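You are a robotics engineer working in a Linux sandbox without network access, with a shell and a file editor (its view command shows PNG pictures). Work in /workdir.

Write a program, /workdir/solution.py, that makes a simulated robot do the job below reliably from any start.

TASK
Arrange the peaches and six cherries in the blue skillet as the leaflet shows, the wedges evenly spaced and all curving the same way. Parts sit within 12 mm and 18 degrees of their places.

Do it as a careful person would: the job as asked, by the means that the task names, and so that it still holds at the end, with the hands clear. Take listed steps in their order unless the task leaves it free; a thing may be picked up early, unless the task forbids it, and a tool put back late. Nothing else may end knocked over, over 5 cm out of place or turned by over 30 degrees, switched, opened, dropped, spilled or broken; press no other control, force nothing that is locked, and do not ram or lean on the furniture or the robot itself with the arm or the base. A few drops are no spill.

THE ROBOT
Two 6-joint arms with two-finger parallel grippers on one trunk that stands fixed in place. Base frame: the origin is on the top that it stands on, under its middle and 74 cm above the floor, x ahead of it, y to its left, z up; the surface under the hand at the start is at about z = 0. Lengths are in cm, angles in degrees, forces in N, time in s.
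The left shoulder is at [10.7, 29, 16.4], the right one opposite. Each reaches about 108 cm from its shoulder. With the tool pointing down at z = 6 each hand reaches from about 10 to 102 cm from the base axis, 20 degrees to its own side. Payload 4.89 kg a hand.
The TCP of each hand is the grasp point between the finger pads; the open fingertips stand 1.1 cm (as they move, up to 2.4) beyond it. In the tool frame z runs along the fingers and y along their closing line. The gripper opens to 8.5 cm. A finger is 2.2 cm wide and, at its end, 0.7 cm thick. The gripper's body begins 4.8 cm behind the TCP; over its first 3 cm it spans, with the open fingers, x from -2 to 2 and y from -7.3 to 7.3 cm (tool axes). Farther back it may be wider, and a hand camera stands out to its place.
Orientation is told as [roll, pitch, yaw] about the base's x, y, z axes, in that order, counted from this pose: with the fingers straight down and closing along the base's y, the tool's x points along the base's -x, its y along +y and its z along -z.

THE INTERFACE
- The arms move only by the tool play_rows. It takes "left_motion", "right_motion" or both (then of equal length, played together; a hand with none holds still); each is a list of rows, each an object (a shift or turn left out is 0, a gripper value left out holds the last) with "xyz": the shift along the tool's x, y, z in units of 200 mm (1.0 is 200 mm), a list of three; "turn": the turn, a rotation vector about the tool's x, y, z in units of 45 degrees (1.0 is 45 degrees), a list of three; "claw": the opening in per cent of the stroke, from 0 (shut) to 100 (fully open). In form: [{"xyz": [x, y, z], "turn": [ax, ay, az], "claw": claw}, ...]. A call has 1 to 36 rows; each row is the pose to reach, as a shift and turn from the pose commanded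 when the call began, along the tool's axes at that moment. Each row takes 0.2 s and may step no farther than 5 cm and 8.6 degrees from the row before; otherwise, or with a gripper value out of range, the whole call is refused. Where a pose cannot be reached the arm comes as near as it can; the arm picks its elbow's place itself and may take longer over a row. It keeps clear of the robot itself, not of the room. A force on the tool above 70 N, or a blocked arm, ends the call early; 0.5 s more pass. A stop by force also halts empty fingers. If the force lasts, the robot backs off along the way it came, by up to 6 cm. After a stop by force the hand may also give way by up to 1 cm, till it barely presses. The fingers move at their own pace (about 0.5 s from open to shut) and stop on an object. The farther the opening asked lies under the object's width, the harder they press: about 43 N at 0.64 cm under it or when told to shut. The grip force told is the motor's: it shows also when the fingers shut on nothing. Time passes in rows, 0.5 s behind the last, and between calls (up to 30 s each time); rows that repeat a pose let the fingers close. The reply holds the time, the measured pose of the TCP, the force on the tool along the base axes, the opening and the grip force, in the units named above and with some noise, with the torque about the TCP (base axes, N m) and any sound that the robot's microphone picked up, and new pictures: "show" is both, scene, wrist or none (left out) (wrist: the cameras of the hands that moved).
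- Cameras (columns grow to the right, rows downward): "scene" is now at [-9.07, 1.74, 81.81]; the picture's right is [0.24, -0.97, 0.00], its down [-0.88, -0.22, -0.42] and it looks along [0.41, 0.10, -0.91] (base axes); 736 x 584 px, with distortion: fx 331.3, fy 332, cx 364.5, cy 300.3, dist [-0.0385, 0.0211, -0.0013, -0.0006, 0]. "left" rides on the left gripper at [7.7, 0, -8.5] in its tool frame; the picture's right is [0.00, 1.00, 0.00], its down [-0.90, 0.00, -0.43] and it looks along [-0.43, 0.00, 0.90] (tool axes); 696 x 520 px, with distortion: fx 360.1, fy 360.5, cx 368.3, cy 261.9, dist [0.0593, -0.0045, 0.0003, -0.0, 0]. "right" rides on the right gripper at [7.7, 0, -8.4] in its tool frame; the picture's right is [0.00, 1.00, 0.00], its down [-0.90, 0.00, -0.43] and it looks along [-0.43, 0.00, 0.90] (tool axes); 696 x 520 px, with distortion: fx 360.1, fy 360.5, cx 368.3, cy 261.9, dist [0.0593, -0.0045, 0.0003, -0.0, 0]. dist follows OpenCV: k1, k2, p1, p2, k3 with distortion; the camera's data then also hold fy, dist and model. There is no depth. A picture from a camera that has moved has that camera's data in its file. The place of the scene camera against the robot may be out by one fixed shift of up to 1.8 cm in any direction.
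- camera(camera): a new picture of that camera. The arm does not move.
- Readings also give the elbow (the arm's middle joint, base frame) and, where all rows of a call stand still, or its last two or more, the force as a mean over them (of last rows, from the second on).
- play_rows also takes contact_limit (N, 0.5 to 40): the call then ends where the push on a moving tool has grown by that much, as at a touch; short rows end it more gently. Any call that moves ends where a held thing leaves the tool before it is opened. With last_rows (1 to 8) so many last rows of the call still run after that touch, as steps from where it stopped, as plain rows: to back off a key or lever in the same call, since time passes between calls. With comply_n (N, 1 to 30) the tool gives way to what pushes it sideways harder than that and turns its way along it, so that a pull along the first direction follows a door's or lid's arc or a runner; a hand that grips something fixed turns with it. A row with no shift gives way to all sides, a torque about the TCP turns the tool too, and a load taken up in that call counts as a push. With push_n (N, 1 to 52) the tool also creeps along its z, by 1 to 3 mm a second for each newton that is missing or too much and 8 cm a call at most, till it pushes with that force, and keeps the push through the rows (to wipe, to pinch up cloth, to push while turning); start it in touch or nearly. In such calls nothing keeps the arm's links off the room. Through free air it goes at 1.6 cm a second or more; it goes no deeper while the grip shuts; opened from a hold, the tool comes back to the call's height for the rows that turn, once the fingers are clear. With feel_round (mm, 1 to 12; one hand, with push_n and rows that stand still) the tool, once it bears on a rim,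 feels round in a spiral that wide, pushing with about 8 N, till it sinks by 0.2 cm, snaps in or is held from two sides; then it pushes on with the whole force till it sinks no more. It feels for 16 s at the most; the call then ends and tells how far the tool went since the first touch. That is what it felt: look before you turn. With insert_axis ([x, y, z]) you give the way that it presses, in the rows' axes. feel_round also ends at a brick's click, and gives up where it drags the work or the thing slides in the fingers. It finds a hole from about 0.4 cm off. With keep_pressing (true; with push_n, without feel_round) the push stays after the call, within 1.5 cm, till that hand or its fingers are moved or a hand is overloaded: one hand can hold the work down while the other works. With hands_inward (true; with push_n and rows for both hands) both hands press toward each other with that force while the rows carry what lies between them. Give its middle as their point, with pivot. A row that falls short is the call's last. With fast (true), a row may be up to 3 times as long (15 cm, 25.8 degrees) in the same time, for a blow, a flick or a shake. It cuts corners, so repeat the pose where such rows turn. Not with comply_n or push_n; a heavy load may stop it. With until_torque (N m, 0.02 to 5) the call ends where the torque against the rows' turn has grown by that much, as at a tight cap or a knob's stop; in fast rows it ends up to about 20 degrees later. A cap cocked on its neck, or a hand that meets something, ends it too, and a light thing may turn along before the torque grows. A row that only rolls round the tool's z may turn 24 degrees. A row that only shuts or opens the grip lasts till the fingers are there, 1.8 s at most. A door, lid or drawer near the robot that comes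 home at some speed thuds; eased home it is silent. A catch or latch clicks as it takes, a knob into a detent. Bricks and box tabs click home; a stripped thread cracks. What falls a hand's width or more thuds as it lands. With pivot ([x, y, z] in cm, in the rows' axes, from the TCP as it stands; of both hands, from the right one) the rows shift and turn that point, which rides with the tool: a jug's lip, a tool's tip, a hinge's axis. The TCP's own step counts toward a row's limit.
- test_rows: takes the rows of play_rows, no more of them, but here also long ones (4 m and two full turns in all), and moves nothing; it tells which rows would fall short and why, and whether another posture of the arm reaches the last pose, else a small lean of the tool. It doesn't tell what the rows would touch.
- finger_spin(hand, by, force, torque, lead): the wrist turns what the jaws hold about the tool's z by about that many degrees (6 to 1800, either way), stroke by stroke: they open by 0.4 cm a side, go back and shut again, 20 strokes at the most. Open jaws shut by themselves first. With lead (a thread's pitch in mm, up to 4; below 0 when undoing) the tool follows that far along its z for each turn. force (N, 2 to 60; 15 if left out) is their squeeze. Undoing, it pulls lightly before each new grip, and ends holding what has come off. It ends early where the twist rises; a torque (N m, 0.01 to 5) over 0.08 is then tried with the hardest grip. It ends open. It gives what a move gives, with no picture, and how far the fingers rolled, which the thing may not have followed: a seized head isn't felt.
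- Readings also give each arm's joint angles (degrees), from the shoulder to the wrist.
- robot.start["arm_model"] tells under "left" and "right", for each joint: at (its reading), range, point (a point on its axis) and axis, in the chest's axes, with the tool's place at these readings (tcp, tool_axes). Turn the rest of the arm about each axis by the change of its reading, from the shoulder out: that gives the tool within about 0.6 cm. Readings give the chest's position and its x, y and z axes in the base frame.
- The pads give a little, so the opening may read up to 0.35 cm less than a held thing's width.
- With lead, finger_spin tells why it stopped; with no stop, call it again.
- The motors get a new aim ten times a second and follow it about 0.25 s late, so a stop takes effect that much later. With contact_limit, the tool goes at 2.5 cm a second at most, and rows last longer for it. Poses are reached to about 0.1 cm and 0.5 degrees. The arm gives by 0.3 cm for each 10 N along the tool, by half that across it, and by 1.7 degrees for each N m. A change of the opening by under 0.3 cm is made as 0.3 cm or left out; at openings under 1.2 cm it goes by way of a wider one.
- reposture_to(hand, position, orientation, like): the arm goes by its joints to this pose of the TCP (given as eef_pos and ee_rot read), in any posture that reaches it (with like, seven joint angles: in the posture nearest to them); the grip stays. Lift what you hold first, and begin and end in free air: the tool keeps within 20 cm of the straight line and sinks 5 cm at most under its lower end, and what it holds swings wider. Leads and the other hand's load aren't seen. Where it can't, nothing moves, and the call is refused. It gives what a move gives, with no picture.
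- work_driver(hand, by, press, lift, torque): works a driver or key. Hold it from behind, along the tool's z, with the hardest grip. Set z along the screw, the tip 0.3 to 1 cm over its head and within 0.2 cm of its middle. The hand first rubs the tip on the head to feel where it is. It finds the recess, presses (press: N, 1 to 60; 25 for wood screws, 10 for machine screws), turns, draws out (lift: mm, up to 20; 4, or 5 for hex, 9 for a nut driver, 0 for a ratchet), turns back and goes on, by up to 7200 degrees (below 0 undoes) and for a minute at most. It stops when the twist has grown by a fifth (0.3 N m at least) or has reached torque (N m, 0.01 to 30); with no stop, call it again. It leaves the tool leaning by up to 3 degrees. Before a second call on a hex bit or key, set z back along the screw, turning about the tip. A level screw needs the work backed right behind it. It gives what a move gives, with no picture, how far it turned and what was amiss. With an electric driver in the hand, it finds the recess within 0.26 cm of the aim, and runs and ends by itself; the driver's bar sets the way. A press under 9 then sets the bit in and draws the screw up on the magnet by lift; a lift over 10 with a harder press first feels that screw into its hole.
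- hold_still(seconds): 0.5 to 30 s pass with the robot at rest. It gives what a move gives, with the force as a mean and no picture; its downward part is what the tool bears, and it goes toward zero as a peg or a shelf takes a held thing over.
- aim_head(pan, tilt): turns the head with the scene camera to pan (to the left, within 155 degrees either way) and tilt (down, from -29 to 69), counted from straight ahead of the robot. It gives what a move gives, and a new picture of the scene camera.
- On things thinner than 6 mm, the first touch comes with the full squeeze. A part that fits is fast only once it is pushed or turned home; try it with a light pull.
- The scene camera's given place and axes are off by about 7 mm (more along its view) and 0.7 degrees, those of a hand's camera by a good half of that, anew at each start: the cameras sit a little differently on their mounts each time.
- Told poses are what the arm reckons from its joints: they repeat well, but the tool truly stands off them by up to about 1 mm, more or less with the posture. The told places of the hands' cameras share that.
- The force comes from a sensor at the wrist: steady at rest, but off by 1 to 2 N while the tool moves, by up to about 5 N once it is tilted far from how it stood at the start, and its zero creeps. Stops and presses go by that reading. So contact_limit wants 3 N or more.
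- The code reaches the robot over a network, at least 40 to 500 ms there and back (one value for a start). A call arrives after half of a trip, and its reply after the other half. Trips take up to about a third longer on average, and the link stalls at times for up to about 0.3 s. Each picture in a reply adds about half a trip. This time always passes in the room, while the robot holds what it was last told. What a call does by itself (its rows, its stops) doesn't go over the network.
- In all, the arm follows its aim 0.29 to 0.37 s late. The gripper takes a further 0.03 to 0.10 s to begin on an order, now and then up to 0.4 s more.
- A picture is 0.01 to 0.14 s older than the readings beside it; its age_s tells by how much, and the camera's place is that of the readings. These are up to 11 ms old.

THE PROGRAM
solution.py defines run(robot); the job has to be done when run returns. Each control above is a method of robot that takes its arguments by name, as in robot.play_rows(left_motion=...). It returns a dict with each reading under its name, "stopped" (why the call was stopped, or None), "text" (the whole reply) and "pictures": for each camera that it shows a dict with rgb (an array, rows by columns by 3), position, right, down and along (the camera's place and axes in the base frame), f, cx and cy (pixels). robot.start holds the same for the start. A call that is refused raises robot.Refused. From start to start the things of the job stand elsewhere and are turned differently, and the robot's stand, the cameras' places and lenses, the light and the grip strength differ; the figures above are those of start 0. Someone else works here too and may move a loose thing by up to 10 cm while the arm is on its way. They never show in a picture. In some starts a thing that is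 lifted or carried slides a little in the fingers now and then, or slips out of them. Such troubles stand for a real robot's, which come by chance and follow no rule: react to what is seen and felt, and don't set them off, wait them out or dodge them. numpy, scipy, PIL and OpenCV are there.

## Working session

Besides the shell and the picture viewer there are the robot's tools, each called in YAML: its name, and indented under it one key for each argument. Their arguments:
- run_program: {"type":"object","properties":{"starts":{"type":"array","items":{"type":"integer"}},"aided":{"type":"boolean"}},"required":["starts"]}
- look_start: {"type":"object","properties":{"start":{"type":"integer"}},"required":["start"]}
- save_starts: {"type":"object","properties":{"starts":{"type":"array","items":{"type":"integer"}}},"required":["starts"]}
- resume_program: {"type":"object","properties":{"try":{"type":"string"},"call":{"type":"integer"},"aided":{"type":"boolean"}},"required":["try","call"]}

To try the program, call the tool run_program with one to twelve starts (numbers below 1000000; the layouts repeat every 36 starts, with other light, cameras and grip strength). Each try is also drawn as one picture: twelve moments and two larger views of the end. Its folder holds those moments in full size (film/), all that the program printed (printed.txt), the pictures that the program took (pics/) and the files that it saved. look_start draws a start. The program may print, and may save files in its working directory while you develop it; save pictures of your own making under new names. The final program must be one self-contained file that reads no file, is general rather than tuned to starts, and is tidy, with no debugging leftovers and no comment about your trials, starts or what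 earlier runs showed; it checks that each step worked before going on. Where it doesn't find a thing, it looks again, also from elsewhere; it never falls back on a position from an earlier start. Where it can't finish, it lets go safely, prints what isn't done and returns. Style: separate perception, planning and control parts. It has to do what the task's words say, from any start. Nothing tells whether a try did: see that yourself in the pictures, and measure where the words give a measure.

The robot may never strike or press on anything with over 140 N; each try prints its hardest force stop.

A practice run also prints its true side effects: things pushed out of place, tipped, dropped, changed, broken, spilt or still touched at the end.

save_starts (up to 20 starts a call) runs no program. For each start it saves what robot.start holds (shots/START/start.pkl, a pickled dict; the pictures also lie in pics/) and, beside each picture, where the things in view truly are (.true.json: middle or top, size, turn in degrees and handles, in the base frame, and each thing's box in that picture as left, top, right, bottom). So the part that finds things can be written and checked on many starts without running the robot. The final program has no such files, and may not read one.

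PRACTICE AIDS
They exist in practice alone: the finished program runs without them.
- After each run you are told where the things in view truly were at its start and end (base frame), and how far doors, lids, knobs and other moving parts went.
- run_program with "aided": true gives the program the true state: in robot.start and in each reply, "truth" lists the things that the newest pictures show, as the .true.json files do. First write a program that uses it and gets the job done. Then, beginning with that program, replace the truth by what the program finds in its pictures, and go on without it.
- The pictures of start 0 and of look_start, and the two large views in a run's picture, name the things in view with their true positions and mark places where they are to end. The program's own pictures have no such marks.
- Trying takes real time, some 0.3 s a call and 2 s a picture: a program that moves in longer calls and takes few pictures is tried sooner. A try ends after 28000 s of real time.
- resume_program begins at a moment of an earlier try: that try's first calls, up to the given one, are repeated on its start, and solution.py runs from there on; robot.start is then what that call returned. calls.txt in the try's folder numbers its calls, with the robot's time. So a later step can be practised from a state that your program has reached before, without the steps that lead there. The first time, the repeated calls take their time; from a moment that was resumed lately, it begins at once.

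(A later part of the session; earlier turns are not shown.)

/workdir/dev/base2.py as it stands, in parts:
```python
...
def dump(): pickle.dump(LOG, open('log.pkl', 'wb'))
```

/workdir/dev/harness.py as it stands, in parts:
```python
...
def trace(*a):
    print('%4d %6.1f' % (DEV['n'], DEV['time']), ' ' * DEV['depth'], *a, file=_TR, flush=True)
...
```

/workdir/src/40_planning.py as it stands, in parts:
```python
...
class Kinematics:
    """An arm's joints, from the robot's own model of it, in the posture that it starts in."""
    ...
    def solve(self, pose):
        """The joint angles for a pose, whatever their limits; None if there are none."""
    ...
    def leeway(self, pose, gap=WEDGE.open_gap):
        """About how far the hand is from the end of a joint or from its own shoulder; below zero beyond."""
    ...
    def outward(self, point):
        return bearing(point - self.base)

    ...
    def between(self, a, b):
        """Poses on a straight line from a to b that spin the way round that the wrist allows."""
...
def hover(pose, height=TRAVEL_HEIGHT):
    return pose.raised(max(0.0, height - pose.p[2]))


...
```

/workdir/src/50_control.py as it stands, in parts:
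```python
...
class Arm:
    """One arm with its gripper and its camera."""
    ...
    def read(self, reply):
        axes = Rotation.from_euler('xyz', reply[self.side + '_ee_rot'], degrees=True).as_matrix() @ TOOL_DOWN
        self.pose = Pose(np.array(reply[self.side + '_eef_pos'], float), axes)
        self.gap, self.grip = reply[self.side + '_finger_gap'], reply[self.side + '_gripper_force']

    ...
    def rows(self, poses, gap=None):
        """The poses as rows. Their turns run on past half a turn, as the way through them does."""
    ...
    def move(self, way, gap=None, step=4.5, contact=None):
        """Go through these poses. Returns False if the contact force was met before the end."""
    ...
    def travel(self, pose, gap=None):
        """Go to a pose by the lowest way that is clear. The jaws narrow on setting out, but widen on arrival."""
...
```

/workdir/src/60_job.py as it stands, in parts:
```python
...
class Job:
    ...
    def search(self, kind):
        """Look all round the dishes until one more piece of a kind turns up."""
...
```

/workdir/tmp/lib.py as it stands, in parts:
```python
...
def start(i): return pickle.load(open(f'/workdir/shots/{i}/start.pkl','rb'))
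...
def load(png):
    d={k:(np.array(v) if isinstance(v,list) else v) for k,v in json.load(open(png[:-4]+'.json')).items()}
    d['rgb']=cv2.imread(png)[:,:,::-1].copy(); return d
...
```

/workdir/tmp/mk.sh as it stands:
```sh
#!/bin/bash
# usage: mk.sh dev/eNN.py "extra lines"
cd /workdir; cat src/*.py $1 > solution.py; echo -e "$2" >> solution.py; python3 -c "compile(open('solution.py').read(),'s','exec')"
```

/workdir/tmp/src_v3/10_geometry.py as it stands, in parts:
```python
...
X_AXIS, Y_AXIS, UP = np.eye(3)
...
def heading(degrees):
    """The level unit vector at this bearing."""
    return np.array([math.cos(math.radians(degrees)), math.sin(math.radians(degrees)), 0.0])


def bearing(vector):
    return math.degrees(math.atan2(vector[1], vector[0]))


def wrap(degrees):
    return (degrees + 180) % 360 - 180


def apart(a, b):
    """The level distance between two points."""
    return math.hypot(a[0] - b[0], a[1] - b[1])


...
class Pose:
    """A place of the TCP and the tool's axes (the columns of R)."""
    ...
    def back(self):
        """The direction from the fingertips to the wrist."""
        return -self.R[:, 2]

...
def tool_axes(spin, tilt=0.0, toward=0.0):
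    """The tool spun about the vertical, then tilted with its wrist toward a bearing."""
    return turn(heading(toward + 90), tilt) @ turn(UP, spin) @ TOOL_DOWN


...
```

```bash
cd /workdir && awk '$1>=446 && $1<=456' runs/047_start21/trace.txt | cut -c1-220; awk '$1>=462 && $1<=472' runs/047_start21/trace.txt | cut -c1-220;  awk '$1>=1308 && $1<=1316' runs/047_start21/trace.txt | cut -c1-220; grep -n test_rows runs/047_start21/calls.txt | sed -n '200,201p' | cut -c1-600
```

```text
 449  508.6        . l 4 [19.62 27.09 25.98] gap 8.50 grip 0.0 F [ 0.1 -0.5 -0.4]  
 450  508.6          seen wedge[22.21 31.61  0.5 ]/-63 err 0.01 0 tilt 25 z 1.1
 450  508.6          seen wedge[21.87 36.6   0.5 ]/12 err 0.13 1 tilt 25 z 1.1
 450  508.6          seen wedge[21.33 42.12  0.5 ]/5 err 0.14 -1 tilt 25 z 1.1
 450  508.6          count {'peach wedge': 10, 'peach half': 1, 'cherry': 6}
 450  508.6   advance 1 (3 4 5) <9>
 450  508.6    bring left 1 (3 4 5) (wedge[22.21 31.61  0.5 ]/-63 wedge[21.87 36.6   0.5 ]/12 wedge[21.33 42.12  0.5 ]/5)
 451  508.6     ? left hand would fall short: row 10, 11, 12, 13, 14, 15 (row 10: the arm would meet the robot's body; short by 6.4 cm and 0.0 degre
 452  508.6     ? left hand would fall short: row 5, 6, 7, 8, 9, 10 (row 5: the arm would meet the robot's body; short by 6.4 cm and 0.0 degrees; an
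 452  508.6     -> False
 452  508.6    free left (wedge[22.21 31.61  0.5 ]/-63 wedge[21.87 36.6   0.5 ]/12 wedge[21.33 42.12  0.5 ]/5) (wedge[33.09  4.14  0.9 ]/66 wedge[28.29  4.63  0.9 ]/102 wedge[24.12  2.21  0.9 ]/138)
 454  508.6     shift left <<run_path>.Planner object at 0x7f5bf9f90250> wedge[22.21 31.61  0.5 ]/-63
 454  508.6      work_on left wedge[22.21 31.61  0.5 ]/-63 None
 454  508.6       -> False
 454  508.6      -> False
 454  508.6     shift left <<run_path>.Planner object at 0x7f5bf9f90250> wedge[21.33 42.12  0.5 ]/5
 455  508.6      work_on left wedge[21.33 42.12  0.5 ]/5 push[[18.73 39.51  1.08] tilt 35 gap 0.0 len 3.0 -> wedge[23.02 43.71  0.5 ]/-18]
 456  508.6       ? left hand would fall short: row 7, 8, 9, 10, 11, 12 (row 7: the arm would meet the robot's body; short by 0.7 cm and 9.0 degrees; 
 462  527.9        . l 12 [20.61 40.45  3.08] gap 0.00 grip 18.2 F [0.7 0.5 0. ] stopped in row 7 (left hand): the force on the tool changed by as much as was asked; the c 
 463  528.8        . l 1 [20.53 40.02  3.07] gap 0.00 grip 18.0 F [0.  0.1 0.4]  
 464  530.4        . l 5 [20.48 39.97 10.95] gap 0.00 grip 18.3 F [ 0.4  0.  -0.4]  
 464  530.4       look_at left [23.02 43.71  0.5 ]
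 465  530.4        ? left hand would fall short: row 10, 11, 12 (row 10: the arm would meet the robot's body; short by 0.3 cm and 32.0 degrees; another
 466  530.4        ? left hand would fall short: row 10 (row 10: the arm would meet the robot's body; short by 0.2 cm and 18.0 degrees; another posture
 467  530.4        ? left hand would fall short: row 10 (row 10: the arm would meet the robot's body; short by 1.0 cm and 20.0 degrees; another posture
 468  530.4        ? left hand would fall short: row 10 (row 10: the arm would meet the robot's body; short by 0.5 cm and 19.0 degrees; another posture
 469  530.4        ? left hand would fall short: row 10 (row 10: the arm would meet the robot's body; short by 0.2 cm and 18.0 degrees; another posture
 470  538.6        . l 36 [23.22 38.83 25.98] gap 0.00 grip 18.6 F [-0.3 -0.7 -0.3]  
 471  540.1        . l 4 [23.52 38.68 25.99] gap 0.00 grip 18.5 F [-0.7 -0.3 -0.7]  
 472  541.5        . l 1 [23.52 38.68 25.99] gap 8.50 grip 0.1 F [-0.4 -0.4 -0.9]  
1309 1161.3        . l 36 [24.91 36.39 25.93] gap 8.50 grip 0.0 F [ 0.4 -1.  -0.7]  
1310 1162.9        . l 5 [24.03 35.05 25.91] gap 8.50 grip 0.0 F [ 0.6 -0.5 -0.3]  
1311 1162.9          seen wedge[24.17 40.02  0.5 ]/-38 err 0.03 -0 tilt 25 z 1.1
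1311 1162.9          count {'peach wedge': 10, 'peach half': 1, 'cherry': 6}
1311 1162.9   advance 1 (4) <7>
1311 1162.9    bring left 1 (4) (wedge[24.17 40.02  0.5 ]/-38)
1312 1162.9     ? left hand would fall short: row 10, 11, 12, 13, 14, 15 (row 10: the arm would meet the robot's body; short by 8.3 cm and 0.0 degre
1313 1162.9     ? left hand would fall short: row 5, 6, 7, 8, 9, 10 (row 5: the arm would meet the robot's body; short by 8.3 cm and 0.0 degrees; an
1313 1162.9     -> False
1313 1162.9    free left (wedge[24.17 40.02  0.5 ]/-38) (wedge[28.28  4.62  0.9 ]/102)
1315 1162.9     shift left <<run_path>.Planner object at 0x7f5bfa0288d0> wedge[24.17 40.02  0.5 ]/-38
1315 1162.9      work_on left wedge[24.17 40.02  0.5 ]/-38 None
1315 1162.9       -> False
1315 1162.9      -> False
1315 1162.9     -> False
1315 1162.9    bring right 1 (4) (wedge[24.17 40.02  0.5 ]/-38)
1316 1165.5     . l 2 [24.01 35.05 32.99] gap 8.50 grip 0.0 F [ 0.2 -0.9 -0.8]  
498:498 543.5 s test_rows
499:499 543.6 s test_rows
```

```bash
cd /workdir && cat > dev/e38.py <<'E'

import pickle
def run(robot):
    rng=np.random.default_rng(int(robot.start['left_eef_pos'][0]*100))
    L=Arm(robot,'left'); R=Arm(robot,'right'); K=L.kinematics
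    R.move([hover(R.aim,33)]); R.travel(R.rest); L.move([hover(L.aim,30)]); L.travel(Pose(np.array([42,32,20.]),tool_axes(0)),3.0)
    D=[]
    while len(D)<500:
        r=rng.uniform(13,34); b=rng.uniform(-50,30); z=rng.choice([3,3,11,11,18,26,26]); tilt=rng.choice([0,18,26,35]); toward=b+rng.uniform(-180,180)
        pose=Pose(K.base+r*heading(b)+UP*z,tool_axes(rng.uniform(-180,180),tilt,toward))
        if K.leeway(pose)<-2: continue
        far=Pose(K.base+46*heading(b)+UP*z,pose.R)
        way=K.between(L.aim,far)+[Pose(far.p+(pose.p-far.p)*s,pose.R) for s in (0.4,0.7,0.9,1)]
        text=robot.test_rows(**L.rows(way))['text']
        D.append((pose.p,pose.R,len(way),text))
    pickle.dump((robot.start['arm_model']['left'],robot.start['chest position'],D),open('D.pkl','wb'))
E
tmp/mk.sh dev/e38.py ""
```

```text
(no output)
```

run_program:
  starts: [0,13,15]
  aided: true

```text
start 0: the program ran to its end; ended at 135 s after 506 calls; force stops 0; side effects: none; picture: runs/048_start0/film.png
truly, at the start (base frame, cm): peach wedge middle [35.4, 42.4, 1.1], turned -12.0 degrees; peach wedge middle [34.2, 37.0, 1.1], turned -8.0 degrees; peach wedge middle [33.1, 31.6, 1.1], turned -18.0 degrees; peach wedge middle [31.9, 26.2, 1.1], turned -9.0 degrees; peach wedge middle [30.7, 20.9, 1.1], turned -11.0 degrees; peach wedge middle [44.4, 40.4, 1.1], turned -18.0 degrees; peach wedge middle [43.2, 35.0, 1.1], turned -7.0 degrees; peach wedge middle [42.1, 29.6, 1.1], turned -15.0 degrees; peach wedge middle [40.9, 24.3, 1.1], turned -15.0 degrees; peach wedge middle [39.7, 18.9, 1.1], turned -7.0 degrees; peach half middle [14.7, -14.0, 1.7], turned -54.0 degrees; candied cherry middle [16.3, -20.4, 1.3], turned -54.0 degrees; candied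 cherry middle [18.9, -24.0, 1.3], turned -4.0 degrees; candied cherry middle [21.4, -27.6, 1.3], turned 46.0 degrees; candied cherry middle [20.2, -17.6, 1.3], turned 96.0 degrees; candied cherry middle [22.8, -21.2, 1.3], turned 146.0 degrees
truly, at the end (base frame, cm): peach wedge middle [35.4, 42.4, 1.1], turned -12.0 degrees; peach wedge middle [34.2, 37.0, 1.1], turned -8.0 degrees; peach wedge middle [33.1, 31.6, 1.1], turned -18.0 degrees; peach wedge middle [31.9, 26.2, 1.1], turned -9.0 degrees; peach wedge middle [30.7, 20.9, 1.1], turned -11.0 degrees; peach wedge middle [44.4, 40.4, 1.1], turned -18.0 degrees; peach wedge middle [43.2, 35.0, 1.1], turned -7.0 degrees; peach wedge middle [42.1, 29.6, 1.1], turned -15.0 degrees; peach wedge middle [40.9, 24.3, 1.1], turned -15.0 degrees; peach wedge middle [39.7, 18.9, 1.1], turned -7.0 degrees; peach half middle [14.7, -14.0, 1.7], turned -54.0 degrees; candied cherry middle [16.3, -20.4, 1.3], turned -54.0 degrees; candied cherry middle [18.9, -24.0, 1.3], turned -4.0 degrees; candied cherry middle [21.4, -27.6, 1.3], turned 46.0 degrees; candied cherry middle [20.2, -17.6, 1.3], turned 96.0 degrees; candied cherry middle [22.8, -21.2, 1.3], turned 146.0 degrees

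start 13: the program ran to its end; ended at 34 s after 506 calls; force stops 0; side effects: none; picture: runs/048_start13/film.png
truly, at the start (base frame, cm): peach wedge middle [34.7, 39.4, 1.1], turned 2.0 degrees; peach wedge middle [34.9, 33.9, 1.1], turned 7.0 degrees; peach wedge middle [35.2, 28.4, 1.1], turned -4.0 degrees; peach wedge middle [35.4, 22.9, 1.1], turned 6.0 degrees; peach wedge middle [35.7, 17.4, 1.1], turned 4.0 degrees; peach wedge middle [43.9, 39.8, 1.1], turned -3.0 degrees; peach wedge middle [44.1, 34.3, 1.1], turned 8.0 degrees; peach wedge middle [44.4, 28.8, 1.1], turned 0.0 degrees; peach wedge middle [44.6, 23.3, 1.1], turned 0.0 degrees; peach wedge middle [44.8, 17.8, 1.1], turned 8.0 degrees; peach half middle [24.8, -20.9, 1.7], turned -93.0 degrees; candied cherry middle [22.0, -26.9, 1.3], turned -93.0 degrees; candied cherry middle [21.8, -31.3, 1.3], turned -43.0 degrees; candied cherry middle [21.6, -35.7, 1.3], turned 7.0 degrees; candied cherry middle [26.8, -27.2, 1.3], turned 57.0 degrees; candied cherry middle [26.6, -31.6, 1.3], turned 107.0 degrees
truly, at the end (base frame, cm): peach wedge middle [34.7, 39.4, 1.1], turned 2.0 degrees; peach wedge middle [34.9, 33.9, 1.1], turned 7.0 degrees; peach wedge middle [35.2, 28.4, 1.1], turned -4.0 degrees; peach wedge middle [35.4, 22.9, 1.1], turned 6.0 degrees; peach wedge middle [35.7, 17.4, 1.1], turned 4.0 degrees; peach wedge middle [43.9, 39.8, 1.1], turned -3.0 degrees; peach wedge middle [44.1, 34.3, 1.1], turned 8.0 degrees; peach wedge middle [44.4, 28.8, 1.1], turned 0.0 degrees; peach wedge middle [44.6, 23.3, 1.1], turned 0.0 degrees; peach wedge middle [44.8, 17.8, 1.1], turned 8.0 degrees; peach half middle [24.8, -20.9, 1.7], turned -93.0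 degrees; candied cherry middle [22.0, -26.9, 1.3], turned -93.0 degrees; candied cherry middle [21.8, -31.3, 1.3], turned -43.0 degrees; candied cherry middle [21.6, -35.7, 1.3], turned 7.0 degrees; candied cherry middle [26.8, -27.2, 1.3], turned 57.0 degrees; candied cherry middle [26.6, -31.6, 1.3], turned 107.0 degrees

start 15: the program ran to its end; ended at 56 s after 506 calls; force stops 0; side effects: none; picture: runs/048_start15/film.png
truly, at the start (base frame, cm): peach wedge middle [35.1, 52.9, 1.1], turned -2.0 degrees; peach wedge middle [34.9, 47.4, 1.1], turned 2.0 degrees; peach wedge middle [34.7, 42.0, 1.1], turned -8.0 degrees; peach wedge middle [34.5, 36.5, 1.1], turned 1.0 degrees; peach wedge middle [34.3, 31.0, 1.1], turned -1.0 degrees; peach wedge middle [44.3, 52.6, 1.1], turned -8.0 degrees; peach wedge middle [44.1, 47.1, 1.1], turned 3.0 degrees; peach wedge middle [43.9, 41.6, 1.1], turned -5.0 degrees; peach wedge middle [43.7, 36.1, 1.1], turned -5.0 degrees; peach wedge middle [43.5, 30.6, 1.1], turned 3.0 degrees; peach half middle [18.3, -15.2, 1.7], turned -65.0 degrees; candied cherry middle [18.8, -21.8, 1.3], turned -65.0 degrees; candied cherry middle [20.7, -25.8, 1.3], turned -15.0 degrees; candied cherry middle [22.5, -29.8, 1.3], turned 35.0 degrees; candied cherry middle [23.1, -19.8, 1.3], turned 85.0 degrees; candied cherry middle [25.0, -23.8, 1.3], turned 135.0 degrees
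truly, at the end (base frame, cm): peach wedge middle [35.1, 52.9, 1.1], turned -2.0 degrees; peach wedge middle [34.9, 47.4, 1.1], turned 2.0 degrees; peach wedge middle [34.7, 42.0, 1.1], turned -8.0 degrees; peach wedge middle [34.5, 36.5, 1.1], turned 1.0 degrees; peach wedge middle [34.3, 31.0, 1.1], turned -1.0 degrees; peach wedge middle [44.3, 52.6, 1.1], turned -8.0 degrees; peach wedge middle [44.1, 47.1, 1.1], turned 3.0 degrees; peach wedge middle [43.9, 41.6, 1.1], turned -5.0 degrees; peach wedge middle [43.7, 36.1, 1.1], turned -5.0 degrees; peach wedge middle [43.5, 30.6, 1.1], turned 3.0 degrees; peach half middle [18.3, -15.2, 1.7], turned -65.0 degrees; candied cherry middle [18.8, -21.8, 1.3], turned -65.0 degrees; candied cherry middle [20.7, -25.8, 1.3], turned -15.0 degrees; candied cherry middle [22.5, -29.8, 1.3], turned 35.0 degrees; candied cherry middle [23.1, -19.8, 1.3], turned 85.0 degrees; candied cherry middle [25.0, -23.8, 1.3], turned 135.0 degrees
```

```bash
cd /workdir && cat > tmp/k4.py <<'E'
exec(open('/workdir/tmp/lib.py').read())
from collections import Counter
A=[]
for s in (0,13,15):
    model,chest,D=pickle.load(open(f'/workdir/runs/048_start{s}/D.pkl','rb')); K=Kinematics(model,np.array(chest))
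    for p,R,n,text in D:
        m=re.search(r'fall short: row ([\d, ]+)',text); rows=[int(x) for x in re.findall(r'\d+',m.group(1))] if m else []
        if rows and min(rows)<=n-4: continue
        pose=Pose(p,R); j=K.solve(pose); why=re.search(r'\(row \d+: ([^;]*);',text)
        A.append(dict(pose=pose,ok=n not in rows,lee=K.leeway(pose),j=j,why=why and why.group(1),K=K,text=text))
if __name__=='__main__':
    print(len(A),Counter((a['why'],a['ok']) for a in A))
    print(K.points,K.axes,K.zero,K.limits)
    for lo,hi in ((-2,-1),(-1,-.5),(-.5,0),(0,.5),(.5,1),(1,1.9),(1.9,9)):
        print(lo,hi,[(z,sum(not a['ok'] for a in A if lo<a['lee']<=hi and a['pose'].p[2]==z),sum(1 for a in A if lo<a['lee']<=hi and a['pose'].p[2]==z)) for z in (3,11,18,26)])
    for a in [a for a in A if not a['ok'] and a['lee']>0.5][:40]:
        p=a['pose']; print('r %.0f z %.0f tilt %.0f toward %.0f spin %.0f lee %.1f'%(apart(p.p,K.base),p.p[2],math.degrees(math.acos(p.back[2])),wrap(bearing(p.back)-K.outward(p.p)),wrap(p.spin-K.outward(p.p)),a['lee']),a['j'].round(),re.search(r'short by[^;]*',a['text']).group(0))
E
python3 tmp/k4.py
```

```text
1486 Counter({(None, True): 1295, ("the arm would meet the robot's body", False): 152, ('joint 6 at its end (1 is at the shoulder)', False): 38, ('joint 6 at its end (1 is at the shoulder)', True): 1})
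[[ 6.   41.99 16.42]
 [19.12 37.72 16.42]
 [ 4.55 35.25 58.37]
 [16.51 72.05 52.1 ]
 [28.59 68.13 52.1 ]
 [31.68 77.64 42.1 ]] [[ 0.    0.   -1.  ]
 [-0.95  0.31  0.  ]
 [-0.95  0.31  0.  ]
 [ 0.95 -0.31  0.  ]
 [ 0.31  0.95 -0.  ]
 [ 0.    0.    1.  ]] [-71.99  -9.28 108.48  99.18  90.01 -71.98] [[-165.  165.]
 [ -90.  107.]
 [   8.  158.]
 [ -61.  268.]
 [-165.  165.]
 [-170.  170.]]
-2 -1 [(3, 35, 36), (11, 23, 32), (18, 3, 5), (26, 3, 6)]
-1 -0.5 [(3, 13, 15), (11, 6, 11), (18, 3, 6), (26, 10, 10)]
-0.5 0 [(3, 1, 14), (11, 4, 17), (18, 1, 3), (26, 14, 15)]
0 0.5 [(3, 1, 22), (11, 4, 19), (18, 2, 4), (26, 9, 11)]
0.5 1 [(3, 2, 20), (11, 2, 8), (18, 1, 7), (26, 2, 11)]
1 1.9 [(3, 1, 40), (11, 1, 34), (18, 4, 14), (26, 5, 18)]
1.9 9 [(3, 0, 201), (11, 0, 247), (18, 3, 191), (26, 37, 469)]
r 19 z 18 tilt 0 toward 156 spin 13 lee 1.4 [-68. -56. 143.  87.  90. -31.] short by 0.7 cm and 0.0 degrees
r 23 z 26 tilt 0 toward -135 spin -159 lee 2.0 [ 10. -45. 130.  85.  90. 166.] short by 9.2 cm and 1.0 degrees
r 26 z 26 tilt 35 toward 70 spin -142 lee 1.2 [-16. -23. 119.  64.  77. 168.] short by 7.1 cm and 2.0 degrees
r 30 z 26 tilt 35 toward -168 spin -13 lee 2.0 [-41. -64. 146. 112.  72. -53.] short by 0.6 cm and 0.0 degrees
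r 18 z 26 tilt 0 toward 174 spin -150 lee 2.0 [-55. -58. 131.  74.  90. 161.] short by 4.3 cm and 1.0 degrees
r 16 z 26 tilt 0 toward 174 spin 172 lee 1.6 [-64. -63. 131.  68.  90. 114.] short by 1.1 cm and 0.0 degrees
r 15 z 3 tilt 26 toward 17 spin -155 lee 0.9 [-47. -24. 156. 108. 100. 168.] short by 9.5 cm and 1.0 degrees
r 30 z 26 tilt 35 toward 158 spin -167 lee 2.0 [-51. -60. 138.  78.  55. 126.] short by 1.1 cm and 0.0 degrees
r 21 z 26 tilt 26 toward -135 spin 167 lee 2.0 [-41. -67. 142. 100.  96. 135.] short by 0.8 cm and 0.0 degrees
r 18 z 18 tilt 0 toward -175 spin 91 lee 1.1 [-42. -59. 143.  84.  90.  44.] short by 0.9 cm and 0.0 degrees
r 16 z 26 tilt 0 toward -168 spin -103 lee 2.0 [ -44.  -62.  131.   69.   90. -159.] short by 1.3 cm and 0.0 degrees
r 29 z 26 tilt 35 toward -154 spin 158 lee 2.0 [-53. -57. 146. 124.  88. 129.] short by 1.4 cm and 0.0 degrees
r 22 z 26 tilt 18 toward 161 spin -124 lee 2.0 [-89. -66. 133.  68.  72. 166.] short by 1.9 cm and 0.0 degrees
r 17 z 26 tilt 18 toward -121 spin 56 lee 2.0 [-60. -72. 137.  83.  95.  11.] short by 3.0 cm and 0.0 degrees
r 20 z 3 tilt 18 toward 58 spin -145 lee 0.5 [-10. -27. 157. 112.  87. 166.] short by 6.9 cm and 0.0 degrees
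r 19 z 18 tilt 0 toward -175 spin 83 lee 1.7 [-40. -57. 143.  86.  90.  38.] short by 0.3 cm and 0.0 degrees
r 19 z 26 tilt 0 toward 177 spin -15 lee 2.0 [-48. -55. 131.  76.  90. -61.] short by 1.5 cm and 0.0 degrees
r 27 z 26 tilt 35 toward 163 spin 32 lee 2.0 [-77. -71. 135.  54.  56. -58.] short by 0.7 cm and 0.0 degrees
r 31 z 11 tilt 35 toward 142 spin -138 lee 0.8 [-70. -44. 156. 106.  56. 158.] short by 1.6 cm and 0.0 degrees
r 28 z 26 tilt 26 toward -174 spin 107 lee 2.0 [-62. -60. 140. 100.  73.  63.] short by 0.5 cm and 0.0 degrees
r 17 z 26 tilt 0 toward 163 spin 163 lee 2.0 [-69. -60. 131.  72.  90. 111.] short by 1.5 cm and 0.0 degrees
r 22 z 26 tilt 0 toward 155 spin -154 lee 0.6 [-61. -47. 130.  83.  90. 169.] short by 6.9 cm and 0.0 degrees
r 25 z 11 tilt 18 toward 149 spin -106 lee 0.7 [ -45.  -55.  155.  102.   72. -161.] short by 0.6 cm and 0.0 degrees
r 14 z 18 tilt 18 toward -43 spin 129 lee 0.6 [-50. -55. 143.  82. 107. 102.] short by 0.9 cm and 0.0 degrees
r 27 z 18 tilt 26 toward 159 spin -145 lee 2.0 [-91. -62. 148.  90.  64. 154.] short by 1.0 cm and 0.0 degrees
r 18 z 26 tilt 0 toward 165 spin 78 lee 2.0 [-64. -58. 131.  74.  90.  29.] short by 0.5 cm and 0.0 degrees
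r 28 z 26 tilt 35 toward 149 spin -120 lee 2.0 [-46. -59. 135.  65.  56. 162.] short by 3.3 cm and 0.0 degrees
r 19 z 18 tilt 0 toward -178 spin -86 lee 1.5 [ -44.  -58.  143.   85.   90. -132.] short by 1.5 cm and 0.0 degrees
r 17 z 26 tilt 0 toward -173 spin 79 lee 2.0 [-43. -59. 131.  73.  90.  29.] short by 1.2 cm and 0.0 degrees
r 24 z 26 tilt 26 toward 137 spin 146 lee 2.0 [-42. -57. 132.  63.  67.  71.] short by 0.7 cm and 0.0 degrees
r 21 z 26 tilt 18 toward 146 spin 73 lee 0.7 [-69. -64. 131.  61.  73.  -4.] short by 2.6 cm and 0.0 degrees
r 22 z 3 tilt 26 toward 84 spin -136 lee 1.1 [-67. -22. 156. 110.  78. 165.] short by 6.1 cm and 0.0 degrees
r 14 z 26 tilt 35 toward 119 spin 149 lee 2.0 [-133.  -65.  129.   29.   95.   23.] short by 3.9 cm and 0.0 degrees
r 26 z 26 tilt 26 toward -177 spin 138 lee 2.0 [-42. -66. 139.  91.  70.  85.] short by 0.9 cm and 0.0 degrees
r 16 z 26 tilt 0 toward 153 spin 74 lee 1.7 [-87. -64. 131.  67.  90.  15.] short by 0.4 cm and 0.0 degrees
r 24 z 26 tilt 18 toward 165 spin -104 lee 2.0 [ -45.  -61.  135.   79.   73. -162.] short by 1.7 cm and 0.0 degrees
r 22 z 26 tilt 18 toward 170 spin 92 lee 2.0 [-90. -68. 134.  70.  72.  23.] short by 2.4 cm and 0.0 degrees
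r 22 z 26 tilt 26 toward -132 spin 73 lee 2.0 [-45. -61. 141. 104. 100.  46.] short by 0.6 cm and 0.0 degrees
r 14 z 26 tilt 18 toward -50 spin -178 lee 2.0 [-47. -53. 131.  74. 107. 157.] short by 0.4 cm and 0.0 degrees
r 15 z 26 tilt 0 toward 167 spin 73 lee 1.2 [-76. -66. 131.  65.  90.  10.] short by 1.2 cm and 0.0 degrees
```

```bash
cd /workdir && python3 - <<'E'
__name__='x'
exec(open('/workdir/tmp/k4.py').read())
B=[a for a in A if a['lee']>0.3 and 'joint 6' not in (a['why'] or '')]
for lo in range(-76,-40,4):
    print(lo,[(f,sum(not a['ok'] for a in B if lo<a['j'][1]<=lo+4 and f<a['j'][0]<=f+20),sum(1 for a in B if lo<a['j'][1]<=lo+4 and f<a['j'][0]<=f+20)) for f in range(-120,20,20)])
for a in B:
    if not a['ok'] and a['j'][1]>-55: 
        p=a['pose']; print('r %.0f z %.0f tilt %.0f toward %.0f spin %.0f lee %.1f'%(apart(p.p,K.base),p.p[2],math.degrees(math.acos(p.back[2])),wrap(bearing(p.back)-K.outward(p.p)),wrap(p.spin-K.outward(p.p)),a['lee']),a['j'].round(),re.search(r'short by[^;]*',a['text']).group(0))
print('low',[round(a['j'][1]) for a in A if a['pose'].p[2]<12 and a['lee']>0 and a['j'][1]<-48])
E
```

```text
-76 [(-120, 0, 0), (-100, 1, 1), (-80, 0, 0), (-60, 1, 1), (-40, 0, 0), (-20, 0, 2), (0, 0, 0)]
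-72 [(-120, 0, 0), (-100, 0, 1), (-80, 1, 1), (-60, 0, 0), (-40, 0, 1), (-20, 0, 1), (0, 0, 2)]
-68 [(-120, 0, 0), (-100, 3, 6), (-80, 4, 4), (-60, 3, 3), (-40, 0, 3), (-20, 0, 4), (0, 0, 0)]
-64 [(-120, 0, 0), (-100, 0, 0), (-80, 4, 4), (-60, 6, 6), (-40, 0, 7), (-20, 0, 4), (0, 0, 2)]
-60 [(-120, 0, 0), (-100, 0, 2), (-80, 4, 6), (-60, 7, 7), (-40, 1, 10), (-20, 0, 7), (0, 0, 4)]
-56 [(-120, 0, 0), (-100, 0, 1), (-80, 0, 4), (-60, 9, 11), (-40, 0, 9), (-20, 0, 9), (0, 0, 5)]
-52 [(-120, 0, 0), (-100, 0, 2), (-80, 0, 5), (-60, 0, 12), (-40, 0, 18), (-20, 0, 10), (0, 0, 14)]
-48 [(-120, 0, 0), (-100, 0, 1), (-80, 0, 8), (-60, 0, 11), (-40, 0, 15), (-20, 0, 19), (0, 0, 11)]
-44 [(-120, 0, 0), (-100, 0, 2), (-80, 0, 8), (-60, 0, 7), (-40, 0, 17), (-20, 0, 17), (0, 0, 14)]
r 25 z 11 tilt 18 toward 149 spin -106 lee 0.7 [ -45.  -55.  155.  102.   72. -161.] short by 0.6 cm and 0.0 degrees
r 14 z 18 tilt 18 toward -43 spin 129 lee 0.6 [-50. -55. 143.  82. 107. 102.] short by 0.9 cm and 0.0 degrees
r 27 z 11 tilt 26 toward 147 spin -95 lee 0.4 [ -44.  -53.  156.  101.   64. -156.] short by 0.4 cm and 0.0 degrees
r 14 z 26 tilt 18 toward -50 spin -178 lee 2.0 [-47. -53. 131.  74. 107. 157.] short by 0.4 cm and 0.0 degrees
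r 20 z 18 tilt 0 toward 176 spin -30 lee 2.0 [-46. -53. 143.  90.  90. -71.] short by 0.5 cm and 0.0 degrees
r 32 z 26 tilt 35 toward 157 spin 163 lee 2.0 [-43. -54. 139.  91.  55. 107.] short by 0.5 cm and 0.0 degrees
low [-55, -51, -49, -55, -55, -53, -54, -53, -52, -51, -54, -52, -48, -48, -51]
```

```bash
cd /workdir && python3 - <<'E'
import re,glob,numpy as np
np.set_printoptions(precision=2,suppress=True,linewidth=200)
for f in sorted(glob.glob('runs/04[17]*/trace.txt')):
    L=open(f).read().split('\n'); out=[]
    for i,l in enumerate(L):
        m=re.search(r'take \[wedge\[ *([-\d.]+) +([-\d.]+) +([-\d.]+) *\]',l)
        if m:
            rows=[re.search(r'\. [lr] \d+ \[ *([-\d.]+) +([-\d.]+) +([-\d.]+) *\] gap ([\d.]+) grip ([\d.]+)',x) for x in L[i+1:i+7]]
            if all(rows):
                v=np.array([[float(x) for x in r.groups()] for r in rows]); z=float(m.group(3))
                out.append((v[1,2]-z,v[3,4],v[4,4],v[5,3],v[5,4]))
    out=np.array(out)
    if len(out): print(f[5:16],'touch',out[:,0],'\n   g2.3',out[:,1].max(),'g1.9',out[:,2],'\n   gap',out[:,3],'grip',out[:,4])
E
```

```text
041_start19 touch [2.98 2.99 2.98 2.97 2.98 2.99 2.97 2.98 2.99 3.01 2.98 2.98 2.97 2.97 2.98 2.97 2.47 3.   2.98 3.66 3.69 2.97] 
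   g2.3 0.4 g1.9 [0.1 0.1 0.1 0.1 0.1 0.  0.  0.1 0.  0.1 0.1 0.1 0.1 0.1 1.4 0.1 0.3 0.  0.1 0.2 0.1 0.1] 
   gap [1.52 1.52 1.56 1.52 1.52 1.52 1.48 1.52 1.48 1.52 1.52 1.48 1.52 1.52 1.08 1.52 1.52 1.36 1.52 1.28 1.2  1.44] grip [ 8.5 10.6 11.6 10.3 10.7 10.6 11.5 10.9  8.2 10.6 10.7 10.6 10.6 10.6  3.8  9.1 13.6  3.6  8.6  0.   0.1  5.2]
041_start2/ touch [3.01 3.   3.01 3.01 3.02 3.02 3.03 3.03 3.02 3.62 3.01 2.96] 
   g2.3 1.5 g1.9 [0.1 0.  0.1 0.  0.  0.1 0.1 0.  0.  2.4 0.  0.1] 
   gap [1.51 1.56 1.56 1.56 1.56 1.51 1.56 1.51 1.56 1.68 1.27 1.56] grip [ 5.7  6.3  7.   7.   6.9  6.7  6.1  7.   7.4 11.4  0.   6. ]
041_start21 touch [2.99 2.98 2.99 2.98 2.99 3.05 2.98 3.46 2.98 3.55 3.47 3.42 3.56 2.98 2.98 2.98 2.97 3.67 3.67 3.67 3.69 3.68 3.69 3.68 3.59 3.43 2.99] 
   g2.3 0.2 g1.9 [0.1 0.1 0.2 0.1 0.1 0.  0.  0.1 0.1 0.1 0.1 0.  0.  0.1 0.1 0.  0.1 0.2 0.  0.  0.  0.1 0.1 0.  0.1 0.  0. ] 
   gap [1.44 1.5  1.57 1.57 1.57 1.5  1.57 1.29 1.57 1.29 1.29 1.33 1.29 1.57 1.57 1.57 1.57 1.29 1.29 1.29 1.29 1.19 1.19 1.23 1.19 1.29 1.5 ] grip [ 5.7  8.8  9.8  8.1  9.8  7.3  8.6  0.1  9.6  0.2  0.1  1.   0.  10.5  9.4  8.5  8.5  0.1  0.   0.   0.2  0.   0.   0.1  0.1  0.6  9.1]
041_start33 touch [2.98 3.   2.98 3.   2.98 2.99 2.97 2.98 2.99 2.98 3.68 3.67 3.69 3.68 3.69 3.67 3.68] 
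   g2.3 0.2 g1.9 [0.1 0.1 0.1 0.1 0.  0.  0.  0.  0.  0.  0.  0.1 0.  0.  0.1 0.  0.1] 
   gap [1.51 1.51 1.51 1.51 1.55 1.51 1.47 1.47 1.51 1.47 1.28 1.28 1.28 1.28 1.2  1.24 1.24] grip [ 8.4  8.6  9.9 10.1 11.2 10.3  9.5  9.4 10.1  8.4  0.1  0.   0.1  0.   0.1  0.1  0.1]
041_start34 touch [3.01 3.01 2.98 3.   3.01 2.99 3.7  3.69 3.69 3.68 3.64 3.47 3.01 3.69 3.69 3.69 3.45 3.29 3.   3.   3.   3.01 2.99 3.  ] 
   g2.3 0.7 g1.9 [0.  0.2 0.  0.1 0.1 0.  0.  0.  0.  0.1 0.1 0.  0.1 0.  0.1 0.1 0.1 0.1 0.1 1.7 0.1 0.9 0.1 0. ] 
   gap [1.4  1.48 1.44 1.44 1.48 1.51 1.3  1.22 1.3  1.3  1.3  1.3  1.48 1.22 1.22 1.22 1.3  1.33 1.51 1.12 1.4  1.12 1.48 1.19] grip [5.9 8.5 8.  8.1 8.7 8.6 0.1 0.  0.2 0.1 0.  0.1 9.9 0.  0.1 0.  0.1 1.2 9.9 2.5 5.3 1.9 7.9 0.2]
041_start35 touch [2.96 2.99 2.99 2.98 2.99 2.99 2.97 3.   2.98 2.98 2.99 2.99 3.06] 
   g2.3 0.2 g1.9 [0.1 0.  0.1 0.  0.1 0.1 0.  0.2 0.2 0.1 0.1 0.  0.1] 
   gap [1.56 1.56 1.56 1.51 1.56 1.51 1.51 1.56 1.56 1.51 1.51 1.56 1.51] grip [ 9.  10.4  9.5  9.3 10.1  9.3  9.6 10.1 12.2  9.9  8.9  9.8  9.7]
047_start19 touch [2.96 2.98 3.18 2.98 2.97 2.98 3.  ] 
   g2.3 2.5 g1.9 [0.1 0.  7.2 0.1 0.1 0.  0. ] 
   gap [1.56 1.48 1.59 1.44 1.28 1.28 1.28] grip [11.1 11.  11.6  5.   1.4  1.7  0.7]
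047_start21 touch [2.99 2.97 3.   3.   2.99 3.02 2.99 2.97 3.   3.2  3.01 3.02 2.99 3.41 3.11] 
   g2.3 0.1 g1.9 [0.  0.1 0.1 0.  0.  0.1 0.1 0.1 0.1 0.  0.  0.1 0.  0.  0.1] 
   gap [1.57 1.57 1.5  1.57 1.57 1.57 1.5  1.57 1.57 1.47 1.5  1.5  1.57 1.29 1.44] grip [8.9 8.6 9.5 8.9 8.1 8.7 8.  8.5 8.4 4.2 8.4 8.7 9.4 0.3 7.6]
047_start33 touch [2.98 2.98 2.96 2.99 3.   2.99 3.   2.98 3.   3.01] 
   g2.3 0.1 g1.9 [0.1 0.  0.1 0.1 0.1 0.  0.  0.1 0.  0.1] 
   gap [1.51 1.51 1.51 1.51 1.47 1.51 1.51 1.47 1.51 1.51] grip [10.2 10.4 10.9 11.1  8.   8.6  8.   9.2 10.4  8.7]
```

```bash
cd /workdir && rm -rf tmp/src_v4 && cp -r src tmp/src_v4 && wc src/*.py && cat src/10_geometry.py src/20_things.py
```

```text
  120   472  3967 src/10_geometry.py
  146   722  6097 src/20_things.py
  176  1022  8476 src/30_pictures.py
  223  1442 11515 src/35_fruit.py
  513  3276 26897 src/40_planning.py
  208  1017  9660 src/50_control.py
  342  1651 16137 src/60_job.py
 1728  9602 82749 total
"""Lay a peach half, ten peach wedges and six cherries in the skillet as the leaflet shows.

Lengths are in cm, angles in degrees, forces in N, places in the robot's base frame.
The parts of this file are: geometry, perception, planning, control and the job itself.
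"""
import math
import re
from collections import Counter
from contextlib import suppress
from dataclasses import dataclass, field, replace
from functools import cached_property
from itertools import product

import cv2
import numpy as np
from scipy.optimize import least_squares
from scipy.spatial.transform import Rotation

# ======================================================================================
# Geometry
# ======================================================================================

X_AXIS, Y_AXIS, UP = np.eye(3)
TOOL_DOWN = np.diag([-1.0, 1.0, -1.0])


def turn(axis, degrees):
    """The rotation about a unit axis."""
    x, y, z = axis
    cross = np.array([[0, -z, y], [z, 0, -x], [-y, x, 0]])
    angle = math.radians(degrees)
    return np.eye(3) + math.sin(angle) * cross + (1 - math.cos(angle)) * cross @ cross


def heading(degrees):
    """The level unit vector at this bearing."""
    return np.array([math.cos(math.radians(degrees)), math.sin(math.radians(degrees)), 0.0])


def bearing(vector):
    return math.degrees(math.atan2(vector[1], vector[0]))


def wrap(degrees):
    return (degrees + 180) % 360 - 180


def apart(a, b):
    """The level distance between two points."""
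    return math.hypot(a[0] - b[0], a[1] - b[1])


def tipping(back):
    """The least rotation that brings the vertical onto the unit vector `back`."""
    axis = np.cross(UP, back)
    sine = np.linalg.norm(axis)
    return np.eye(3) if sine < 1e-9 else turn(axis / sine, math.degrees(math.atan2(sine, back[2])))


@dataclass
class Pose:
    """A place of the TCP and the tool's axes (the columns of R)."""
    p: np.ndarray
    R: np.ndarray

    def shifted(self, shift):
        return Pose(self.p + shift, self.R)

    def raised(self, height):
        return self.shifted(UP * height)

    def to_base(self, points):
        return self.p + np.asarray(points) @ self.R.T

    @property
    def back(self):
        """The direction from the fingertips to the wrist."""
        return -self.R[:, 2]

    @property
    def spin(self):
        """The yaw that the tool would have if it were stood upright."""
        return bearing(tipping(self.back).T @ -self.R[:, 0])


def mismatch(a, b):
    """How far two poses differ, five degrees counting as a centimetre."""
    return np.linalg.norm(a.p - b.p) + math.degrees(Rotation.from_matrix(a.R.T @ b.R).magnitude()) / 5


def tool_axes(spin, tilt=0.0, toward=0.0):
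    """The tool spun about the vertical, then tilted with its wrist toward a bearing."""
    return turn(heading(toward + 90), tilt) @ turn(UP, spin) @ TOOL_DOWN


def around(count):
    """So many level unit vectors, evenly spread from bearing 0."""
    angles = np.linspace(0, 2 * math.pi, count, endpoint=False)
    return np.column_stack([np.cos(angles), np.sin(angles), np.zeros(count)])


def inside_by(polygon, point):
    """How far a point lies inside a level polygon; below zero if it lies outside."""
    return cv2.pointPolygonTest(np.float32(polygon[:, :2]), (float(point[0]), float(point[1])), True)


def convex_outline(points):
    """The corners of the level hull of these points, counterclockwise."""
    return points[cv2.convexHull(np.float32(points[:, :2]), returnPoints=False)[:, 0]] * [1, 1, 0]


def outward_normals(outline):
    sides = np.roll(outline, -1, axis=0) - outline
    return np.cross(sides, UP) / np.linalg.norm(sides, axis=1)[:, None]


def along_outline(polygon, spacing):
    """Points on the sides of a closed polygon, no farther apart than the spacing."""
    return np.vstack([np.linspace(a, b, math.ceil(apart(a, b) / spacing) + 1)
                      for a, b in zip(polygon, np.roll(polygon, -1, axis=0))])


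# ======================================================================================
# The things and the leaflet's pattern
# ======================================================================================

RIM_RADIUS, RIM_HEIGHT, RIM_WIDTH = 13.52, 4.5, 0.35
CARAMEL_RADIUS, CARAMEL_HEIGHT = 12.15, 0.9
HANDLE_REACH, HANDLE_HEIGHT, HANDLE_TOP = 25.8, 4.5, 5.9
TRAY_FLOOR, TRAY_RIM_HEIGHT = 0.5, 1.3
STRAYING = 12.0  # how far from the dishes fruit is looked for


def wedge_surface():
    """A wedge that lies on a cut face, its length along x and its rounded back toward +y."""
    x = np.linspace(-3.0, 3.0, 13)[:, None]
    outer = np.sqrt(3.24 ** 2 - x ** 2) - 0.68
    inner = np.minimum(outer, 0.63 * (1 - (x / 3.0) ** 2))
    radius = np.hstack([inner, (inner + outer) / 2, outer, outer, outer, outer, (inner + outer) / 2, inner])
    angle = np.radians([0, 0, 0, 17, 33, 50, 50, 50])
    return np.dstack([x + 0 * radius, radius * np.cos(angle) - 1.28, radius * np.sin(angle)])


def round_surface(profile):
    """The body that a list of (radius, height) sweeps about the vertical."""
    return np.array([around(20) * radius + UP * height for radius, height in profile])


@dataclass(frozen=True, eq=False)
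class Kind:
    """A kind of fruit: its shape (as rings of points) and the openings of the jaws for it."""
    name: str
    surface: np.ndarray
    middle: float
    least_area: float
    least_agreement: float
    open_gap: float
    near_gap: float
    held_gap: float
    asked_gap: float
    release_gap: float


HALF = Kind('peach half', round_surface([(0.9, 0), (1.9, 0.6), (2.55, 1.4), (2.8, 2.3), (1.5, 2.3)]),
            middle=1.2, least_area=11.5, least_agreement=0.4,
            open_gap=7.0, near_gap=5.8, held_gap=5.1, asked_gap=4.7, release_gap=6.6)
WEDGE = Kind('peach wedge', wedge_surface(),
             middle=0.6, least_area=2.5, least_agreement=0.5,
             open_gap=3.0, near_gap=1.9, held_gap=1.55, asked_gap=1.25, release_gap=2.4)
CHERRY = Kind('cherry', round_surface([(0.35, 0), (0.72, 0.35), (0.87, 0.85), (0.72, 1.35), (0.35, 1.65)]),
              middle=0.85, least_area=0.6, least_agreement=0.25,
              open_gap=2.8, near_gap=2.15, held_gap=1.7, asked_gap=1.45, release_gap=2.3)
BOAT_ROLLS = -115.0, -85.0  # a wedge can rest on its rounded back like a boat, upright or heeling
HOLLOW_RADIUS, HOLLOW_FLOOR = 1.5, 1.4


@dataclass(eq=False)
class Piece:
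    """A piece of fruit, or a place for one. `at` lies under its middle, level with its lowest point."""
    kind: Kind
    at: np.ndarray
    yaw: float = 0.0
    roll: float = 0.0
    pitch: float = 0.0
    propped: bool = False

    @property
    def lies_flat(self):
        return not self.propped and not self.roll

    @property
    def is_boat(self):
        return not self.propped and self.roll in BOAT_ROLLS

    @property
    def points(self):
        return self.surface.reshape(-1, 3)

    @cached_property
    def surface(self):
        axes = turn(UP, self.yaw) @ turn(Y_AXIS, self.pitch) @ turn(X_AXIS, self.roll)
        shape = (self.kind.surface - UP * self.kind.middle) @ axes.T
        return shape + self.at - UP * shape[..., 2].min()


@dataclass
class Skillet:
    centre: np.ndarray
    handle: float

    def place(self, kind, radius, angle):
        """A place on the caramel; the angle counts from the handle."""
        direction = self.handle + angle
        return Piece(kind, self.centre + radius * heading(direction) + UP * CARAMEL_HEIGHT, direction)


@dataclass
class World:
    """What is known of the worktop. A tray is given by its four corners."""
    skillet: Skillet
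    trays: list = field(default_factory=list)
    pieces: list = field(default_factory=list)

    def pattern(self):
        """The places of the leaflet, grouped into its steps. The first cherry goes into the half's hollow."""
        middle = self.skillet.place(HALF, 0, 0)
        half = self.nearest(HALF, middle.at, 1.0) or middle
        return [[middle],
                [self.skillet.place(WEDGE, 7.8, angle) for angle in range(0, 360, 36)],
                [Piece(CHERRY, half.at + UP * 2.0)]
                + [self.skillet.place(CHERRY, 10.3, angle) for angle in range(18, 360, 72)]]

    def in_skillet(self, point):
        return apart(point, self.skillet.centre) < RIM_RADIUS

    def floor_at(self, point):
        if self.in_skillet(point):
            return CARAMEL_HEIGHT
        return TRAY_FLOOR if any(inside_by(tray, point) > 0 for tray in self.trays) else 0.0

    def support_at(self, point, kind):
        """The height at which a piece rests here; a cherry may sit in the half's hollow."""
        half = self.nearest(HALF, point, HOLLOW_RADIUS) if kind is CHERRY else None
        return half.at[2] + HOLLOW_FLOOR if half else self.floor_at(point)

    def on_a_dish(self, point, margin=0.0):
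        return (apart(point, self.skillet.centre) < RIM_RADIUS + margin
                or any(inside_by(tray, point) > -margin for tray in self.trays))

    def dishes_outline(self):
        """The convex outline round the skillet and the trays."""
        return convex_outline(np.vstack([self.skillet.centre + around(24) * (RIM_RADIUS + RIM_WIDTH), *self.trays]))

    def far_side(self):
        """Points on that part of the dishes' outline which faces away from the robot, toward the leaflet."""
        outline = self.dishes_outline()
        return np.array([point for point in along_outline(outline, 2.0) if inside_by(outline, point + X_AXIS) < -0.8])

    def may_hold_fruit(self, point):
        """Whether fruit may have strayed here: near the dishes, but not behind them, where the leaflet shows fruit."""
        abreast = min(self.far_side(), key=lambda edge: abs(edge[1] - point[1]))
        return self.on_a_dish(point) or self.on_a_dish(point, STRAYING) and point[0] < abreast[0] + 1

    def nearest(self, kind, point, within):
        near = [piece for piece in self.pieces if piece.kind is kind and apart(piece.at, point) < within]
        return min(near, key=lambda piece: apart(piece.at, point), default=None)
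```

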